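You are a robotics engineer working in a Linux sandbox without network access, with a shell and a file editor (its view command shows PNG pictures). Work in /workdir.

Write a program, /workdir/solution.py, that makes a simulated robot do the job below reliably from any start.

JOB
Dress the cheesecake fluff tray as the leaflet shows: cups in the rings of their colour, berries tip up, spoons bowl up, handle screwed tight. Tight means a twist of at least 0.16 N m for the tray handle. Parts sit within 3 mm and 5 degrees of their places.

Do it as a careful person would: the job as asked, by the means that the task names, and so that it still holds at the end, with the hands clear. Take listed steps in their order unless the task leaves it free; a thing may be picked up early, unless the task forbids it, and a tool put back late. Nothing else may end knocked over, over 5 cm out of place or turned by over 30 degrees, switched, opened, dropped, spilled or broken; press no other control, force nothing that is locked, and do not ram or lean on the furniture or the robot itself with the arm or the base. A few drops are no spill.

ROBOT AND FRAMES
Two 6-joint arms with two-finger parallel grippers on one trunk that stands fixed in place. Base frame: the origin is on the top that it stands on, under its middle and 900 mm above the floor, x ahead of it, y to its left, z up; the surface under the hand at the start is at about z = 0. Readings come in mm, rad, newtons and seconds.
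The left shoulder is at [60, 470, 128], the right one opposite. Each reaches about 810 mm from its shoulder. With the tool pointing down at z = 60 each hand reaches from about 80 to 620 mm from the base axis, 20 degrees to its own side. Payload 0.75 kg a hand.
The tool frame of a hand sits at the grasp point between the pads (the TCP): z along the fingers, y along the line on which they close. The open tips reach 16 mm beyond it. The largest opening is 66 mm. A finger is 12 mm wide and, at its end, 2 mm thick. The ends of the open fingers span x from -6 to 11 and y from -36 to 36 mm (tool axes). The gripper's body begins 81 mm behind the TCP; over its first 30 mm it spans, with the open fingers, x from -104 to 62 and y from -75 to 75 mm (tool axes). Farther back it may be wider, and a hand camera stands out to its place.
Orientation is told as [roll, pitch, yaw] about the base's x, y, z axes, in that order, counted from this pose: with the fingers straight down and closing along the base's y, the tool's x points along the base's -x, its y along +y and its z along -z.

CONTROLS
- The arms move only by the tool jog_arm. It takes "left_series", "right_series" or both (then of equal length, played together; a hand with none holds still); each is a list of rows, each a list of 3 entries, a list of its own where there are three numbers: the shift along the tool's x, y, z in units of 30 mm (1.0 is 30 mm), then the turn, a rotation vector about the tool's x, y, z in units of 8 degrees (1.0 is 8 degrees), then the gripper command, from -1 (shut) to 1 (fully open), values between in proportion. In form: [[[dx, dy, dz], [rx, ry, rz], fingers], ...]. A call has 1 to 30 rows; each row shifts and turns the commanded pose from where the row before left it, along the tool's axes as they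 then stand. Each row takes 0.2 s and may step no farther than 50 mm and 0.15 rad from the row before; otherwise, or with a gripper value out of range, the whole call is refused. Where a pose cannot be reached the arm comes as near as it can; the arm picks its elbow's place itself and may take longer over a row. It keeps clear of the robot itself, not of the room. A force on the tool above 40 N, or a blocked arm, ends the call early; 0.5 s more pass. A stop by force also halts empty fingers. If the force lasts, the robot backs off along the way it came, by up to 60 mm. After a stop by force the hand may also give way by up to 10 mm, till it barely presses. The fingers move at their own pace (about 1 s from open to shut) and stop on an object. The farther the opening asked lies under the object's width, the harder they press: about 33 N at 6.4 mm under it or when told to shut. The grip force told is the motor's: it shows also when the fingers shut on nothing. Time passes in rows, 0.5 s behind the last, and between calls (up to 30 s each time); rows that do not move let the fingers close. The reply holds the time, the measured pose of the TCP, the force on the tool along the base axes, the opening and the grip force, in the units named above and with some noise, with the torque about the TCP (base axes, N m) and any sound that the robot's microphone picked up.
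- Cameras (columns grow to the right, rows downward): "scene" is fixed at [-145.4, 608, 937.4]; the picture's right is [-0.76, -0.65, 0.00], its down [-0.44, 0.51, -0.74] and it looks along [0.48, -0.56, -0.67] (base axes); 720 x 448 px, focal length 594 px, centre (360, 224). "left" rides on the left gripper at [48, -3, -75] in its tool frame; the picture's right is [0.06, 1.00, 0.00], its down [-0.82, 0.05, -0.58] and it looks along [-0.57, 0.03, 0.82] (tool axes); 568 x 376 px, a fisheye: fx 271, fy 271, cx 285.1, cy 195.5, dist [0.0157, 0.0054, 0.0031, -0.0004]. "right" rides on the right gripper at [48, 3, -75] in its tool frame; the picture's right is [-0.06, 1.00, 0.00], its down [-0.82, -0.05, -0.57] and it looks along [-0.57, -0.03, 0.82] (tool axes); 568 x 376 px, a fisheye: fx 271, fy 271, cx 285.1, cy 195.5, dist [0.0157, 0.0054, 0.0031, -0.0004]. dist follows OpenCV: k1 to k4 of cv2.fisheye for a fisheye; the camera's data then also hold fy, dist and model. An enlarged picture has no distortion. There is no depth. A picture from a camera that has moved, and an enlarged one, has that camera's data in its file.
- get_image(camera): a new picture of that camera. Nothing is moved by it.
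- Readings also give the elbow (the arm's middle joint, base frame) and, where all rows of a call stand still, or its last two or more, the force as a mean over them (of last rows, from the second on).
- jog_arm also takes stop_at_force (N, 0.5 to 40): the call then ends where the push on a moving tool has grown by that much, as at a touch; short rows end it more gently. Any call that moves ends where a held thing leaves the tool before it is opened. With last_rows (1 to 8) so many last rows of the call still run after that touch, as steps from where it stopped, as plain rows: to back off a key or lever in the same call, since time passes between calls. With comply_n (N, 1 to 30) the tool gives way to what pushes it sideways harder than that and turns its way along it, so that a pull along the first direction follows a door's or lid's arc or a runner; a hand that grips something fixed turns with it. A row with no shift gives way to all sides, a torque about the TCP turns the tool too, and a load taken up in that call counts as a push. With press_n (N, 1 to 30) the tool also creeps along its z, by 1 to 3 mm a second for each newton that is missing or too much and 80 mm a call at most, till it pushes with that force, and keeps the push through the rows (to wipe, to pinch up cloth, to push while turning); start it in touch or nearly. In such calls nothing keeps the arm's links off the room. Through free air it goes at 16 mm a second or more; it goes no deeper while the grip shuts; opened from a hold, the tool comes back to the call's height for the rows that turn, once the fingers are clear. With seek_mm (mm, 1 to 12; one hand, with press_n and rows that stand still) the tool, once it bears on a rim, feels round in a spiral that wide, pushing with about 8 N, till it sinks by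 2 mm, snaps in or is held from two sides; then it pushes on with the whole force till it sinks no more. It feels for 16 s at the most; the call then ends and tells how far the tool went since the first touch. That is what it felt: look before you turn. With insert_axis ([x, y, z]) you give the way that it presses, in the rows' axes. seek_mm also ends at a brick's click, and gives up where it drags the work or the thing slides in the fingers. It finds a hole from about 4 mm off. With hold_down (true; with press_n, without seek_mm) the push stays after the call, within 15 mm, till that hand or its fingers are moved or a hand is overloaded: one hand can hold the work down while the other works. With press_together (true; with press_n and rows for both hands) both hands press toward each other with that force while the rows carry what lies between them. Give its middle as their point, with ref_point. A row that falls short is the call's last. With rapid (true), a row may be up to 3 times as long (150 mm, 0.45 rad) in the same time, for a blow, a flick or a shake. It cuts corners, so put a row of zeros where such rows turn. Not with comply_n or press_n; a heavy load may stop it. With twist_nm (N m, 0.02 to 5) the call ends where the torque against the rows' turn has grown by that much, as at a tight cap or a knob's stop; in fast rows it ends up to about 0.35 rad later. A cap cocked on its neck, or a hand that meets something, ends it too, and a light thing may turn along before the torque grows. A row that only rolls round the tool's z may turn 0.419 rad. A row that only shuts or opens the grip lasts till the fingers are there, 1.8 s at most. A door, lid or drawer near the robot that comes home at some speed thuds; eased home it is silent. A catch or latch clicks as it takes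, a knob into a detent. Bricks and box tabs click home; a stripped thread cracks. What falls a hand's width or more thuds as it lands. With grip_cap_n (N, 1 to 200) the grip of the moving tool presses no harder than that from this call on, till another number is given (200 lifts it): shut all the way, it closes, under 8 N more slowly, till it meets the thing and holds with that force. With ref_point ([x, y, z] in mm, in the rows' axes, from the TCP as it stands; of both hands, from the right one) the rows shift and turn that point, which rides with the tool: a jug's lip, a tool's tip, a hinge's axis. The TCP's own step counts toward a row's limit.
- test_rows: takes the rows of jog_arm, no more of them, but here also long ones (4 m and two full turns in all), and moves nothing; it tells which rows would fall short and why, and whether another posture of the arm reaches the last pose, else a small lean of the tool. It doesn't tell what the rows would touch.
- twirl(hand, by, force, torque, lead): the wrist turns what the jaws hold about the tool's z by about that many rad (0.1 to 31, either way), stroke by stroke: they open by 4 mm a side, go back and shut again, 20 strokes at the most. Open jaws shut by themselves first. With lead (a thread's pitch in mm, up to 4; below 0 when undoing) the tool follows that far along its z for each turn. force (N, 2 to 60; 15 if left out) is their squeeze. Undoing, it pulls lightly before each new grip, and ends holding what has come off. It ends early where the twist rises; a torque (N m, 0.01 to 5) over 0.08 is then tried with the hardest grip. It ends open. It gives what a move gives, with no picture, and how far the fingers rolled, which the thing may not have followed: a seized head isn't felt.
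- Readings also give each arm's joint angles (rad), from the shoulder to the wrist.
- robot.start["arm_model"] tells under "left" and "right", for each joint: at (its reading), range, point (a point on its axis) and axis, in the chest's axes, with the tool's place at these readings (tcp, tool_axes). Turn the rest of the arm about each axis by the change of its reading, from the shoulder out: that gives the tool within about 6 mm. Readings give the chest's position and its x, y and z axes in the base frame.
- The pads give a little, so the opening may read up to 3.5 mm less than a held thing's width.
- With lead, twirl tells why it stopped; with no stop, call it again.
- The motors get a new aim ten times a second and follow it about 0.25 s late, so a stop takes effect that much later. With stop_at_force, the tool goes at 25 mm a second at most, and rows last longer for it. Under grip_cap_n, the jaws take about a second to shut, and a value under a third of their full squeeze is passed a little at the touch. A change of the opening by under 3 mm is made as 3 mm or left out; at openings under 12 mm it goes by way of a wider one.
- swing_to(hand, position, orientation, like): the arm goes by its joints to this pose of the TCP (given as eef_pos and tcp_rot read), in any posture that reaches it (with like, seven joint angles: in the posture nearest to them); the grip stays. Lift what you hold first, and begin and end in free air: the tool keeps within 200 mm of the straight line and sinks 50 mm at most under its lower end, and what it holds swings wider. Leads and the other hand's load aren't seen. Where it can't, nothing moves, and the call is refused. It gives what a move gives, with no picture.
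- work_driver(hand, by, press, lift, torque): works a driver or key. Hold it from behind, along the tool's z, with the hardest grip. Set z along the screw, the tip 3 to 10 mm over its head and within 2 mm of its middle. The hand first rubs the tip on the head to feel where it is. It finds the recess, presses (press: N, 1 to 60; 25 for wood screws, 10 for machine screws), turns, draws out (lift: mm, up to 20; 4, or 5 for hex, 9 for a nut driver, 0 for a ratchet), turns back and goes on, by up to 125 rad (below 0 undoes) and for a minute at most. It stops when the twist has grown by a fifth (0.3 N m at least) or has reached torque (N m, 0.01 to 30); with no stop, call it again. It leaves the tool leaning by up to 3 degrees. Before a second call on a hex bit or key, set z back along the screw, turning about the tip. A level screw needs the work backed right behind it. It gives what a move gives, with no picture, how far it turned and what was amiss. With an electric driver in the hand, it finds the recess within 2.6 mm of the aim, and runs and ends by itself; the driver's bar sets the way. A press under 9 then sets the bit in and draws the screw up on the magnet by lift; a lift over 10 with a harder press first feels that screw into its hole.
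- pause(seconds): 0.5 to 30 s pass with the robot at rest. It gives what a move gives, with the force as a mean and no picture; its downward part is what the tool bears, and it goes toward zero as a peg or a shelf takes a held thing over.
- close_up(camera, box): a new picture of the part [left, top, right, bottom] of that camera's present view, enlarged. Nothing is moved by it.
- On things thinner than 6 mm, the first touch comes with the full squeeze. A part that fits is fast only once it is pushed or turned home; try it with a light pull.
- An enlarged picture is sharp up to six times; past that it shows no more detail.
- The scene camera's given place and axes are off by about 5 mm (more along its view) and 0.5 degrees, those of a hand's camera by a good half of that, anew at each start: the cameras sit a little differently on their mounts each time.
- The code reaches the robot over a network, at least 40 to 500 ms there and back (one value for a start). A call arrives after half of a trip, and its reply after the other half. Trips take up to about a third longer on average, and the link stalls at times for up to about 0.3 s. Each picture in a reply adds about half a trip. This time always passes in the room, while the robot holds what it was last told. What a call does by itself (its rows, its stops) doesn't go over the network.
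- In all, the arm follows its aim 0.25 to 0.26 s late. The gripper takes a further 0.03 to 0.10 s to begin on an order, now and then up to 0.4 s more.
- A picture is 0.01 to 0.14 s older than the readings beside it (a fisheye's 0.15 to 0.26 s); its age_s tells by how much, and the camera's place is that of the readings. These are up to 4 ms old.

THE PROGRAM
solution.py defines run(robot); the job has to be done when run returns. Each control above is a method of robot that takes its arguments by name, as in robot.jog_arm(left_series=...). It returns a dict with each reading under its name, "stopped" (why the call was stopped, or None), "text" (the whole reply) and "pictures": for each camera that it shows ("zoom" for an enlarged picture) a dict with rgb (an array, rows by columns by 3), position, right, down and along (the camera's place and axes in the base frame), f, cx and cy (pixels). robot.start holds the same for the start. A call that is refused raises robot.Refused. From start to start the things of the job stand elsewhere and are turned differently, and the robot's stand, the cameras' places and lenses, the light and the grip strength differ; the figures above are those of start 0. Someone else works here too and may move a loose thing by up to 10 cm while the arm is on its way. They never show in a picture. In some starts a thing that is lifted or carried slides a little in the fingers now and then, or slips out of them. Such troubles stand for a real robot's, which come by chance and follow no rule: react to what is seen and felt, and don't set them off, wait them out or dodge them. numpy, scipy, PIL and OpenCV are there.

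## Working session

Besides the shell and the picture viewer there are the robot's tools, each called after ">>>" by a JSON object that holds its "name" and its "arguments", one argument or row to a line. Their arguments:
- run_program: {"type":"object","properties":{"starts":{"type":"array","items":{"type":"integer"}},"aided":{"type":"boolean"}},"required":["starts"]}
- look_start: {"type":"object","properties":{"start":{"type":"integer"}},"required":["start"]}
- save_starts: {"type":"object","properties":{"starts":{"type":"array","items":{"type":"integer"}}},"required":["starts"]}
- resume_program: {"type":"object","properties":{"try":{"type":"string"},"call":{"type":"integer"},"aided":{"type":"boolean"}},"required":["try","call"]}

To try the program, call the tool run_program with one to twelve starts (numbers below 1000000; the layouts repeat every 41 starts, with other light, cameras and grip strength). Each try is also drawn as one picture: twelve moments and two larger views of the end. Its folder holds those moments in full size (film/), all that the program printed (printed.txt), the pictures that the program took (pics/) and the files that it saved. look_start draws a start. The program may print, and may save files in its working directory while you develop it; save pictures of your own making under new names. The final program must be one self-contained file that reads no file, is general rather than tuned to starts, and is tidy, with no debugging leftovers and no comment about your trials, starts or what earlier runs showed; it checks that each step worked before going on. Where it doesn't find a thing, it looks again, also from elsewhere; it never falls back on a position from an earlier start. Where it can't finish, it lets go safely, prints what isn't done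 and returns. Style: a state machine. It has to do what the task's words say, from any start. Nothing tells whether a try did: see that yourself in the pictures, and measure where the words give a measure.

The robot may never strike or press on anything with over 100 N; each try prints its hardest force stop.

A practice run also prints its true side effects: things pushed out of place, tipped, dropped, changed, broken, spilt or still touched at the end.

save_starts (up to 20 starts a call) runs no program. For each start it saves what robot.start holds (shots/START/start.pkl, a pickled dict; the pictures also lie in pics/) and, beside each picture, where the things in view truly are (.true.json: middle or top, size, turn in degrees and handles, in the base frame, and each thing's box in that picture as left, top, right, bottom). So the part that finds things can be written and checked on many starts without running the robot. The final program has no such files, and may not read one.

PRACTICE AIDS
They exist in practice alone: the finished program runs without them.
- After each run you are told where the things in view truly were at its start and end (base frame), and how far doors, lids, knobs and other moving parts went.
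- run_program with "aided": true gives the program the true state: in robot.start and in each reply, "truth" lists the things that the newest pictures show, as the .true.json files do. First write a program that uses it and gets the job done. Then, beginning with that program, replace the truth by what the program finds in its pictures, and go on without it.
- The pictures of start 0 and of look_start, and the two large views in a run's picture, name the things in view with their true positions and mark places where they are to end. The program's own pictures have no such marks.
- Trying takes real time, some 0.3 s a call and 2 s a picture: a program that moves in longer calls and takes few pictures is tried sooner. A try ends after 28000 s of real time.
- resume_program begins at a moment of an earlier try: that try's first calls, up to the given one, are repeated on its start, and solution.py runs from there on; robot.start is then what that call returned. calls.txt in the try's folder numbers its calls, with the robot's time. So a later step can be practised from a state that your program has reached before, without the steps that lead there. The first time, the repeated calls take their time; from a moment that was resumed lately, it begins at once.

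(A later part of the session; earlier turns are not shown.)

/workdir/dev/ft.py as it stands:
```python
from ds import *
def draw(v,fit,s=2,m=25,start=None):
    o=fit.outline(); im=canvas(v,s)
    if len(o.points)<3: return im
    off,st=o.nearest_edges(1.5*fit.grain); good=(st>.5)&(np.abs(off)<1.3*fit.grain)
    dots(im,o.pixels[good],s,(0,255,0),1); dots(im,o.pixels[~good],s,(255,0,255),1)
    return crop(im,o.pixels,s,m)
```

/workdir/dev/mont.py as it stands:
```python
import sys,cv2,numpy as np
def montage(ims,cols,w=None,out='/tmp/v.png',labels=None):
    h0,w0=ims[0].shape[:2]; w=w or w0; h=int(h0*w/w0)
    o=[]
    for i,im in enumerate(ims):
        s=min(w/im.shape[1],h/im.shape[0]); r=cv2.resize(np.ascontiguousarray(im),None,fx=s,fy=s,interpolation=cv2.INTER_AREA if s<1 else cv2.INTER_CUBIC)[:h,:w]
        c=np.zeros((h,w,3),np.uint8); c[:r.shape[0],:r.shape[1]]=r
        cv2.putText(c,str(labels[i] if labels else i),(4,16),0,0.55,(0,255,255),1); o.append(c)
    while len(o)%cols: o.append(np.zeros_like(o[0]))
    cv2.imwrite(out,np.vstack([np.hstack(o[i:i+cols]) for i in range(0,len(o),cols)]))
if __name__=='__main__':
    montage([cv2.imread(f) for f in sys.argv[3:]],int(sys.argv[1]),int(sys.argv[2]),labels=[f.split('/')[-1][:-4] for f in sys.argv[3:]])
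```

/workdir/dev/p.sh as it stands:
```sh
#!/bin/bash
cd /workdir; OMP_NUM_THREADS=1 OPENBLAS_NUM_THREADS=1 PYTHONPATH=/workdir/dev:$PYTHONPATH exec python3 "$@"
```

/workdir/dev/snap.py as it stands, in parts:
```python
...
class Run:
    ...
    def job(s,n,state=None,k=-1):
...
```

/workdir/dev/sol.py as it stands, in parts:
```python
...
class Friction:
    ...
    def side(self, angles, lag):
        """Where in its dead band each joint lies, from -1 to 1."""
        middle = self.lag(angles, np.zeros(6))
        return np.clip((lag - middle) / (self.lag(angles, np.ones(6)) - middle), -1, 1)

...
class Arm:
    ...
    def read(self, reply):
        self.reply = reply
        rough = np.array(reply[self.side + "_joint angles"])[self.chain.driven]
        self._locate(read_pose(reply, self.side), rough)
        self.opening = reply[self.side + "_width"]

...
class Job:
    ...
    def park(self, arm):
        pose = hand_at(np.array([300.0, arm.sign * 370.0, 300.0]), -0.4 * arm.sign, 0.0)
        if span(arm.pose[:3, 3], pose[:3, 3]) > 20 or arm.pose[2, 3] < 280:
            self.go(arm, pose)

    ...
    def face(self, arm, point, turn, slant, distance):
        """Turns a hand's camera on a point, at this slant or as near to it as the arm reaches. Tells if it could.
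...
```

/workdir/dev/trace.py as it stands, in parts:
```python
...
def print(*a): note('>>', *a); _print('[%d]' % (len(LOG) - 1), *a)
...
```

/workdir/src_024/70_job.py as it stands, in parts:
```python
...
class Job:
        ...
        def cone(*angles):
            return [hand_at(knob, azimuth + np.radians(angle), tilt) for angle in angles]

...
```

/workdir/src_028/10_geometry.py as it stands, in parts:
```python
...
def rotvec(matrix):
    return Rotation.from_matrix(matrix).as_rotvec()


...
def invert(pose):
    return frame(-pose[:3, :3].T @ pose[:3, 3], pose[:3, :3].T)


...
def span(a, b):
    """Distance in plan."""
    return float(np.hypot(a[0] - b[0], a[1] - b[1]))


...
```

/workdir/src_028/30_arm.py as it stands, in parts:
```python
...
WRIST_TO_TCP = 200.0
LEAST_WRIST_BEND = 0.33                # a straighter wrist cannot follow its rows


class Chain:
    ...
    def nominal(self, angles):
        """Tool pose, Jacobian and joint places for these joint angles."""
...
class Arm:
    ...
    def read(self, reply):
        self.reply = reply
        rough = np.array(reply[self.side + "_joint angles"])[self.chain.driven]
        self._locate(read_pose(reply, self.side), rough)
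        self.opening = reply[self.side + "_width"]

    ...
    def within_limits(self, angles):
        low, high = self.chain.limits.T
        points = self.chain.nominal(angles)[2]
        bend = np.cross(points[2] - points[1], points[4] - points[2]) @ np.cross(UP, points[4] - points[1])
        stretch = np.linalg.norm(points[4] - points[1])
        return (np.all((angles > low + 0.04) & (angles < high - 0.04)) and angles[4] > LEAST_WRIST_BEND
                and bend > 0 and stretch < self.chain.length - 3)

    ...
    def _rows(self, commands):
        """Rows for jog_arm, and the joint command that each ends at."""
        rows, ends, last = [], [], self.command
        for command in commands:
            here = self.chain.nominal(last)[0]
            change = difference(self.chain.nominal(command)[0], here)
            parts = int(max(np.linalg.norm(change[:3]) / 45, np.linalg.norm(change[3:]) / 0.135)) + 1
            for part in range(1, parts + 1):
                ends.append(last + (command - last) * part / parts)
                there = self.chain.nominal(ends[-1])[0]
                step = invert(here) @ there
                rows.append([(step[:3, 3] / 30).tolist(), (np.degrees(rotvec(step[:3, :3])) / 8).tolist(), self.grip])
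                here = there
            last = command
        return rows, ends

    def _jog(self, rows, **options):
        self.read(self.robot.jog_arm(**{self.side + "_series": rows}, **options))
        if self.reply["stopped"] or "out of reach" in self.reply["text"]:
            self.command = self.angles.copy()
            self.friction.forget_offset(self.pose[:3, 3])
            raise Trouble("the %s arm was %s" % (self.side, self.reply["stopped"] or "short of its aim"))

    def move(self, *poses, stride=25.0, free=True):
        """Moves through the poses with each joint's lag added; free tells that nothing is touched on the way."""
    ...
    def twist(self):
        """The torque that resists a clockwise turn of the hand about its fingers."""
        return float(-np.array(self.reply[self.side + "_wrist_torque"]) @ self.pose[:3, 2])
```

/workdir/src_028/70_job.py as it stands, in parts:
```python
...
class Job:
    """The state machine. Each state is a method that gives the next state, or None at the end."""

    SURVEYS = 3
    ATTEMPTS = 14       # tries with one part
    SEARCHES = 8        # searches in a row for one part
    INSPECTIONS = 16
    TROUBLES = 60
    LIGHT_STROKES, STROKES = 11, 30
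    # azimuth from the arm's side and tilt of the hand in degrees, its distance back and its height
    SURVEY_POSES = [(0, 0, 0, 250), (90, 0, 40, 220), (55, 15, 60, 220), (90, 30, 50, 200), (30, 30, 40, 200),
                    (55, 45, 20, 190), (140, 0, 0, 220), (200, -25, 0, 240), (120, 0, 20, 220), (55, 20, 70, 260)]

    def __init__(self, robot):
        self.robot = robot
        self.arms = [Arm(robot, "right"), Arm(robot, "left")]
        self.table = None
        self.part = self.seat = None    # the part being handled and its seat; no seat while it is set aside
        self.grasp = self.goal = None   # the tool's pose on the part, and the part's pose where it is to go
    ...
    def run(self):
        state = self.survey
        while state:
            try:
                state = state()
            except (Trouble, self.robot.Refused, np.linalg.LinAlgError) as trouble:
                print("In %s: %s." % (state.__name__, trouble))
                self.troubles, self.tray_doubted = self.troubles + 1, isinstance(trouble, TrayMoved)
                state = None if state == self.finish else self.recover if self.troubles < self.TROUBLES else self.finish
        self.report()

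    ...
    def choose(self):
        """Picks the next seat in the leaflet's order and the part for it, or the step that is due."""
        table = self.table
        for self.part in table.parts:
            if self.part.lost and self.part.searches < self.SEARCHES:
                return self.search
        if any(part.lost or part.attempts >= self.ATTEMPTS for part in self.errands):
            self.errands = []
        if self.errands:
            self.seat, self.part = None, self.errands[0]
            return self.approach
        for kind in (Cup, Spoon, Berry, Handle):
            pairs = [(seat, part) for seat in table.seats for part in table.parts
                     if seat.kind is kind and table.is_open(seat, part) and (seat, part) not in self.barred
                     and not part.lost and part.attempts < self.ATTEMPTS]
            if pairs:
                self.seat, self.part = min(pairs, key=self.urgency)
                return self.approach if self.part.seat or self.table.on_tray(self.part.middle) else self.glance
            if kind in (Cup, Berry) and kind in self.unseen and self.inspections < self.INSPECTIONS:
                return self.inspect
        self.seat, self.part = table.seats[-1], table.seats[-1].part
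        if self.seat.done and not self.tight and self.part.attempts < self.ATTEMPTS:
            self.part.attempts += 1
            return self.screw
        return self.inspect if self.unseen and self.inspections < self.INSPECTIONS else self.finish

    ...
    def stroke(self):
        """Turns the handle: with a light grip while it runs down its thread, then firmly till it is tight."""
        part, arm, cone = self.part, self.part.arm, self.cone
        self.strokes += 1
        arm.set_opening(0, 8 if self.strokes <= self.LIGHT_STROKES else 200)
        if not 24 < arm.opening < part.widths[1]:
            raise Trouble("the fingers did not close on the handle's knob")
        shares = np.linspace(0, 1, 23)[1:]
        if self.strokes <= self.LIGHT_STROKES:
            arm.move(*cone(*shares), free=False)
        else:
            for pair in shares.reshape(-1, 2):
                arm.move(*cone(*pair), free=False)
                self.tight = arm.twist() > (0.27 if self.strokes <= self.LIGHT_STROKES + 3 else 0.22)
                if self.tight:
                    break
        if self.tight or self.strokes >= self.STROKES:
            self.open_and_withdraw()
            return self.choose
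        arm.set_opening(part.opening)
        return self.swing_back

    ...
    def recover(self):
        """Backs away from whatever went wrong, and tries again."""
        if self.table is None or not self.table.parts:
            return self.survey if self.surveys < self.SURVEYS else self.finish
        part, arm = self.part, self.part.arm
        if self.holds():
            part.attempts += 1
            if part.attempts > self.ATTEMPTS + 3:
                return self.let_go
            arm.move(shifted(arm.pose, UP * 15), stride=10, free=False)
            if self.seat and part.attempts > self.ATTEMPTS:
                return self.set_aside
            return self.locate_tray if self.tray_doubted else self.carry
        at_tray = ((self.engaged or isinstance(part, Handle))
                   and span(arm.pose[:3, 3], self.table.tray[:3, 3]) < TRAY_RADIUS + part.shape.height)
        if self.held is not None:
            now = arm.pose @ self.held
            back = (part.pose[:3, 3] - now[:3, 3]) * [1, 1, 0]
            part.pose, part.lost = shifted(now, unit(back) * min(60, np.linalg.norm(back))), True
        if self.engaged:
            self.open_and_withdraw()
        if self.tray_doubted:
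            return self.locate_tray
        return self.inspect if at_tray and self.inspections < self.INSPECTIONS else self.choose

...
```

```bash
cd /workdir; cat > /tmp/q.py <<'E'
import sys; sys.path.insert(0,'/workdir/dev')
from snap import *
r=Run('030_start70')
j=r.job(66,'recover'); arm=j.arms[0]
class Stop(Exception): pass
M=[0,0]
def jog(rows,**k):
    q=[max(np.linalg.norm(x[0])*30/50,np.radians(np.linalg.norm(x[1])*8)/0.15) for x in rows]; M[:]=max(q),np.argmax(q)+1,len(q); raise Stop()
arm._jog=jog
_t=arm.trace; last=[None]
def tr(*a,**k):
    last[0]=_t(*a,**k); return last[0]
arm.trace=tr
try: j.park(arm)
except Stop: print(M)
rng=np.random.default_rng(0); n=0
for i in range(700):
    x,y=rng.uniform(140,500),rng.uniform(-490,-90)
    try: j.face(arm,np.array([x,y,115.]),0,32,250)
    except Stop:
        n+=1
        P=np.array([arm.angles]+last[0]); s=np.abs(np.diff(P,axis=0)).max(0)
        if s.max()>0.25 or M[0]>0.95: print(round(x),round(y),np.round(M,2).tolist(),np.round(s,2).tolist(),np.round(P[-1],2).tolist())
print(n)
E
timeout 500 bash dev/p.sh /tmp/q.py | head -20
```

```text
[np.float64(0.6492706730776846), np.int64(7), 10]
144 -344 [1.81, 23.0, 24.0] [0.48, 0.08, 0.07, 0.11, 0.15, 0.4] [-0.36, -1.09, 2.02, 0.37, 2.05, -1.07]
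204 -335 [1.86, 30.0, 30.0] [0.66, 0.09, 0.09, 0.21, 0.23, 0.51] [-0.57, -1.13, 2.1, 0.48, 1.95, -1.02]
173 -258 [0.59, 1.0, 14.0] [0.27, 0.09, 0.09, 0.11, 0.13, 0.2] [-0.1, -1.18, 2.21, 0.54, 1.78, -0.89]
191 -485 [1.08, 17.0, 18.0] [0.74, 0.09, 0.09, 0.23, 0.09, 0.62] [-0.8, -1.16, 2.17, 0.21, 1.81, -0.54]
171 -257 [0.62, 14.0, 15.0] [0.32, 0.09, 0.09, 0.12, 0.16, 0.23] [-0.17, -1.18, 2.21, 0.56, 1.81, -0.95]
194 -455 [0.61, 1.0, 14.0] [0.26, 0.09, 0.1, 0.08, 0.06, 0.21] [-0.22, -1.16, 2.17, 0.1, 1.75, -0.23]
180 -426 [3.34, 30.0, 30.0] [1.33, 0.08, 0.09, 0.27, 0.35, 1.14] [-1.36, -1.17, 2.17, 0.39, 2.1, -1.44]
187 -440 [1.36, 21.0, 22.0] [0.69, 0.09, 0.09, 0.21, 0.13, 0.58] [-0.67, -1.17, 2.17, 0.27, 1.86, -0.73]
189 -445 [1.03, 16.0, 17.0] [0.55, 0.09, 0.09, 0.17, 0.09, 0.45] [-0.52, -1.16, 2.17, 0.22, 1.81, -0.56]
193 -469 [0.6, 1.0, 16.0] [0.51, 0.09, 0.09, 0.16, 0.06, 0.42] [-0.53, -1.16, 2.17, 0.16, 1.78, -0.41]
199 -274 [0.64, 13.0, 14.0] [0.28, 0.09, 0.09, 0.11, 0.12, 0.2] [-0.12, -1.18, 2.21, 0.5, 1.73, -0.81]
190 -457 [1.6, 25.0, 26.0] [0.86, 0.09, 0.09, 0.26, 0.15, 0.72] [-0.88, -1.17, 2.17, 0.29, 1.87, -0.79]
643
```

```bash
cd /workdir; cat dev/ed.py; cat > /tmp/e.py <<'E'
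import sys; sys.path.insert(0,'/workdir/dev')
from ed import *
import re
def rep(f,a,b):
    p='/workdir/src/'+f; s=open(p).read(); assert s.count(a)==1,(f,a,s.count(a)); open(p,'w').write(s.replace(a,b))
s=open('/workdir/src/30_arm.py').read()
a=s[s.index('        rows, ends, last = [], [], self.command'):s.index('    def _jog')]
rep('30_arm.py',a,'''        rows, ends, waiting = [], [self.command], list(commands)
        while waiting:
            step = invert(self.chain.nominal(ends[-1])[0]) @ self.chain.nominal(waiting[0])[0]
            shift, turn = step[:3, 3], rotvec(step[:3, :3])
            if np.linalg.norm(shift) > 47 or np.linalg.norm(turn) > 0.14:
                waiting.insert(0, (ends[-1] + waiting[0]) / 2)
            else:
                rows.append([(shift / 30).tolist(), (np.degrees(turn) / 8).tolist(), self.grip])
                ends.append(waiting.pop(0))
        return rows, ends[1:]

''')
rep('30_arm.py','''                and bend > 0 and stretch < self.chain.length - 3)''','''                and bend > 0 and stretch < self.chain.length - 3 and span(points[4], points[0]) > LEAST_WRIST_SPAN)''')
rep('30_arm.py','''LEAST_WRIST_BEND = 0.33                # a straighter wrist cannot follow its rows
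''','''LEAST_WRIST_BEND = 0.33                # a straighter wrist cannot follow its rows
LEAST_WRIST_SPAN = 30.0                # nor can one that is nearer to the shoulder's upright axis
''')
rep('70_job.py','''            except (Trouble, self.robot.Refused, np.linalg.LinAlgError) as trouble:''','''            except Exception as trouble:    # whatever goes wrong, the hands are to end empty and clear''')
rep('70_job.py','''        self.seat, self.part = table.seats[-1], table.seats[-1].part
        if self.seat.done and not self.tight and self.part.attempts < self.ATTEMPTS:
            self.part.attempts += 1
''','''        self.seat = table.seats[-1]
        if self.seat.done and not self.tight and self.seat.part.attempts < self.ATTEMPTS:
            self.part = self.seat.part
            self.part.attempts += 1
''')
rep('70_job.py','''        if self.table is None or not self.table.parts:
            return self.survey if self.surveys < self.SURVEYS else self.finish
''','''        if self.part is None:
            return self.survey if self.surveys < self.SURVEYS else self.choose if self.table else self.finish
''')
rep('70_job.py','''            for pair in shares.reshape(-1, 2):
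                arm.move(*cone(*pair), free=False)
                self.tight = arm.twist() > (0.27 if self.strokes <= self.LIGHT_STROKES + 3 else 0.22)
                if self.tight:
                    break
''','''            twists, aim = [], self.TWISTS[min(self.strokes - self.LIGHT_STROKES, len(self.TWISTS)) - 1]
            for pair in shares.reshape(-1, 2):
                arm.move(*cone(*pair), free=False)
                twists.append(arm.twist())
                self.tight = sum(twists[-3:]) / 3 > aim and len(twists) >= 3
                if self.tight:
                    break
''')
rep('70_job.py','''    LIGHT_STROKES, STROKES = 11, 30
''','''    LIGHT_STROKES, STROKES = 11, 30
    TWISTS = 0.26, 0.22, 0.2, 0.18      # N m that end the firm strokes in turn; a weak grip slips before the first
''')
E
python3 /tmp/e.py && bash dev/build.sh dev/trace.py && bash dev/p.sh dev/lint.py; cat src/10_geometry.py | head -50
```

```text
def sub(path, old, new):
    path='/workdir/'+path; s=open(path).read(); assert s.count(old)==1,(path,old[:80],s.count(old)); open(path,'w').write(s.replace(old,new))
def cut(path, start, end, new):
    path='/workdir/'+path; s=open(path).read(); assert s.count(start)==1,(path,start,s.count(start)); i=s.index(start); j=s.index(end,i+1) if end else len(s); open(path,'w').write(s[:i]+new+s[j:])
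undefined set()
unused [] []
attrs? set()
long []
from contextlib import suppress
from copy import copy
from itertools import combinations, islice, product

import cv2
import numpy as np
from scipy.linalg import block_diag
from scipy.ndimage import gaussian_filter, gaussian_filter1d, maximum_filter, minimum_filter
from scipy.optimize import linear_sum_assignment
from scipy.spatial.distance import cdist
from scipy.spatial.transform import Rotation

UP = np.array([0.0, 0.0, 1.0])
HAND_DOWN = np.diag([-1.0, 1.0, -1.0])


class Trouble(Exception):
    """A step did not work and cannot be put right where it stands."""


class TrayMoved(Trouble):
    """The tray is not seen where it is believed to be."""


# ---------------------------------------------------------------- geometry

def rot(vector):
    return cv2.Rodrigues(np.asarray(vector, float))[0]


def rotvec(matrix):
    return Rotation.from_matrix(matrix).as_rotvec()


def frame(position, rotation=None):
    pose = np.eye(4)
    pose[:3, 3] = position
    if rotation is not None:
        pose[:3, :3] = rotation
    return pose


def invert(pose):
    return frame(-pose[:3, :3].T @ pose[:3, 3], pose[:3, :3].T)


def apply(pose, points):
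    return np.asarray(points, float) @ pose[:3, :3].T + pose[:3, 3]
```

```bash
cd /workdir; sed -i 's/    TWISTS = 0.26, 0.22, 0.2, 0.18      # N m that end the firm strokes in turn; a weak grip slips before the first/    TWISTS = 0.24, 0.21, 0.18   # N m that end the first, second and later firm strokes; a weak grip slips sooner/' src/70_job.py; cat > /tmp/q.py <<'E'
import sys,glob; sys.path.insert(0,'/workdir/dev')
from snap import *
for d in sorted(glob.glob('/workdir/runs/029_start[45]*')):
    r=Run(os.path.basename(d)); j=r.job(r.snaps[-1][0]); out=[]
    for arm in j.arms:
        S=[]
        for k,e in enumerate(r.log):
            if e['name']=='jog_arm':
                q=np.array(e['reply'][arm.side+'_joint angles'])[arm.chain.driven]; P=arm.chain.nominal(q)[2]; S.append((span(P[4],P[0]),k))
        out.append((arm.side[0],round(min(S)[0]),min(S)[1]))
    print(r.name,out)
E
bash dev/py.sh /tmp/q.py; bash dev/build.sh dev/trace.py; sed -n 1,60p dev/dry.py | cut -c1-200; cat dev/mc.py | cut -c1-220 | head -50
```

```text
029_start42 [('r', 91, 734), ('l', 5, 59)]
029_start45 [('r', 94, 799), ('l', 107, 78)]
029_start47 [('r', 37, 78), ('l', 114, 134)]
029_start50 [('r', 93, 859), ('l', 109, 143)]
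029_start51 [('r', 92, 893), ('l', 110, 114)]
029_start55 [('r', 46, 70), ('l', 106, 130)]
029_start56 [('r', 45, 91), ('l', 107, 150)]
029_start58 [('r', 56, 79), ('l', 22, 70)]
"""kinematic dry run of the state machine from a snapshot: beliefs are the truth"""
from snap import *
import sol,builtins
LOGS=[]
def _move(arm,*poses,stride=25.0,free=True):
    path=arm.trace(poses,stride)
    if path is None: raise Trouble('cannot reach')
    arm.angles=path[-1]; arm.rows=getattr(arm,'rows',0)+len(path)
def _open(arm,opening,force=200):
    arm.opening=opening if opening else np.mean(JOB[0].part.widths)+(3 if isinstance(JOB[0].part,Handle) else 0)
Arm.move=_move; Arm.set_opening=_open; Arm.look=lambda a:None; Arm.look_at=lambda a,*k:None; Arm.twist=lambda a:1.0
Job.sight_part=lambda j,v:True; Job.roll_call=lambda j,*a:True; Job.sight_seat=lambda j,*a:np.eye(4)
def _aim(j): j.goal=frame(j.table.spot(j.seat),j.goal[:3,:3]); return True
def _check(j): j.seat.done=True; return j.choose
def _inspect(j): j.unseen.clear(); return j.choose
def _search(j):
    p=j.part; p.lost=False; p.pose=upright(p.pose) if lean(p.pose)<.3 else p.pose; j.barred.clear(); return j.choose
def _screw(j): j.tight=True; return j.choose
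Job.view_berries=lambda j:j.choose; Job.aim=_aim; Job.check=_check; Job.inspect=_inspect; Job.search=_search; Job.screw=_screw
JOB=[None]
def upgrade(j):
    j.errands=[]; j.strokes=0; j.cone=None
    for p in j.table.parts: p.opening=p.openings[0]
    for s in j.table.seats:
        s.put=getattr(s,'put',None); s.examined=False
    return j
def dry(j,stop=lambda j:False,limit=400):
    JOB[0]=j; state=j.choose; out=[]; t=time.process_time(); tag=''
    for _ in range(limit):
        name=state.__name__; t0=time.process_time()
        if name=='choose' and stop(j): break
        try: state=state()
        except Trouble as e: out.append('!%s:%s'%(name,e)); j.troubles+=1; state=j.recover
        p=j.part
        if name=='approach' and state.__name__!='grip': out.append('barred(%s %.0fs)'%(p.name,time.process_time()-t0))
        if name=='make_room': out.append('room(%s %.0fs)'%(''.join(e.name[0] for e in j.errands),time.process_time()-t0))
        if name=='approach': dt=time.process_time()-t0
        if name=='grip': tag='%s%s t%d o%d j%.2f'%(p.name[:2],p.arm.side[0].upper(),np.degrees(np.arctan2((p.pose@j.grasp)[:3,2]@facing(p.pose@j.grasp),-(p.pose@j.grasp)[2,2])),p.opening,p.arm.angles[
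        if name=='touch_down': out.append(tag+' T%d s%.2f'%(np.degrees(np.arctan2(p.arm.pose[:3,2]@facing(p.arm.pose),-p.arm.pose[2,2])),p.arm.chain.strain(p.arm.pose)))
        if name=='set_aside': out.append('ASIDE')
        if name=='let_go': out.append(tag+(' laid' if p.tipped else ' stood'))
        if not state: break
    return out,time.process_time()-t
if __name__=='__main__':
    for name in sys.argv[1:]:
        r=Run(name); j=upgrade(r.job(r.states('approach')[0],'approach'))
        out,t=dry(j); print(name,'%.0fs'%t,sum(s.done for s in j.table.seats),' | '.join(out))
from dry import *
import copy as cp
def fresh(name,upto):
    """job with the first `upto` seats filled"""
    r=Run(name); j=upgrade(r.job(r.states('approach')[0],'approach'))
    for s in j.table.seats[:upto]:
        p=max([p for p in j.table.parts if j.table.is_open(s,p)],key=lambda p:p.pose[0,3]); p.pose=j.table.seated(s,p.pose); s.take(p); s.done=True
    JOB[0]=j
    for a in j.arms: j.park(a)
    return j
def clone(j):
    memo={id(j.robot):j.robot}; 
    for k,v in vars(sol).items():
        if isinstance(v,Shape): memo[id(v)]=v
    for a in j.arms: memo[id(a.lens)]=a.lens
    return cp.deepcopy(j,memo)
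def strewn(j,kind,rng,where):
    t=j.table; p=[p for p in t.parts if type(p) is kind and not p.seat][0]; p.lost=True
    while True:
        c=where(rng,t); ang=np.radians({Berry:108,Cup:87,Handle:88,Spoon:90}[kind])
        pose=p.shape.resting(on_side(rng.uniform(0,7),ang),c); pts=p.shape.corners(pose)
        if any(s.holds(apply(invert(q),pts)).any() or (s.glass and s.glass.holds(apply(invert(q),pts)).any()) for s,q in t.solids() if s not in(PLATE,RING) or c[2]<DECK): continue
        if c[2]<DECK-1 and (np.linalg.norm(pts[:,:2]-t.tray[:2,3],axis=1)<TRAY_RADIUS).any(): continue
        if c[2]<1 and t.on_board(pts,0).any(): continue
        p.pose,p.lost=pose,False; return p
deck=lambda lo,hi:lambda rng,t:t.tray[:3,3]*[1,1,0]+heading(rng.uniform(0,7))*np.sqrt(rng.uniform(lo**2,hi**2))+UP*DECK
board=lambda y0,y1:lambda rng,t:np.array([rng.uniform(195,465),t.tray[1,3]+rng.uniform(y0,y1),BOARD])
off=lambda rng,t:np.array([rng.uniform(60,170),t.tray[1,3]+rng.uniform(-420,-100),0.0])
if __name__=='__main__':
    mode=sys.argv[1]; N=int(sys.argv[2]) if len(sys.argv)>2 else 0; rng=np.random.default_rng(1)
    for name in ('027_start44','027_start48'):
        if mode=='reseat':
            base=fresh(name,19); base.tight=True
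            for k in range(6,12):
                j=clone(base); s=j.table.seats[k]; s.done=False; out,t=dry(j); print(name[-1],s.place[:2].round(),'%.0fs'%t,out)
            continue
        kind,upto,where={'inner':(Berry,15,deck(20,72)),'outer':(Berry,15,deck(85,116)),'berry':(Berry,12,board(-370,150)),'cup':(Cup,3,board(-100,370)),
           'cupdeck':(Cup,2,deck(0,110)),'handle':(Handle,18,board(-370,0)),'spoon':(Spoon,8,board(-370,250)),'spoonlast':(Spoon,11,board(-200,250)),'spoondeck':(Spoon,8,deck(0,110)),'offh':(Handle,18,off),'offb':(Berry,
        base=fresh(name,upto)
        for i in range(N):
            j=clone(base); p=strewn(j,kind,rng,where); c=p.middle-j.table.tray[:3,3]; az=np.degrees(bearing(p.pose[:3,2]))
            for q in j.table.parts:
                if q is not p and not q.seat and (kind is not Cup or type(q) is not Cup): q.attempts=99
            n0=sum(s.done for s in j.table.seats); ok=lambda j:p.seat is not None and sum(s.done for s in j.table.seats)>n0
            out,t=dry(j,ok); print(name[-1],'OK ' if ok(j) else 'BAD',c[:2].round(),'r%d az%d'%(np.hypot(*c[:2]),az),'%.0fs'%t,' | '.join(out)[:170],flush=True)
```

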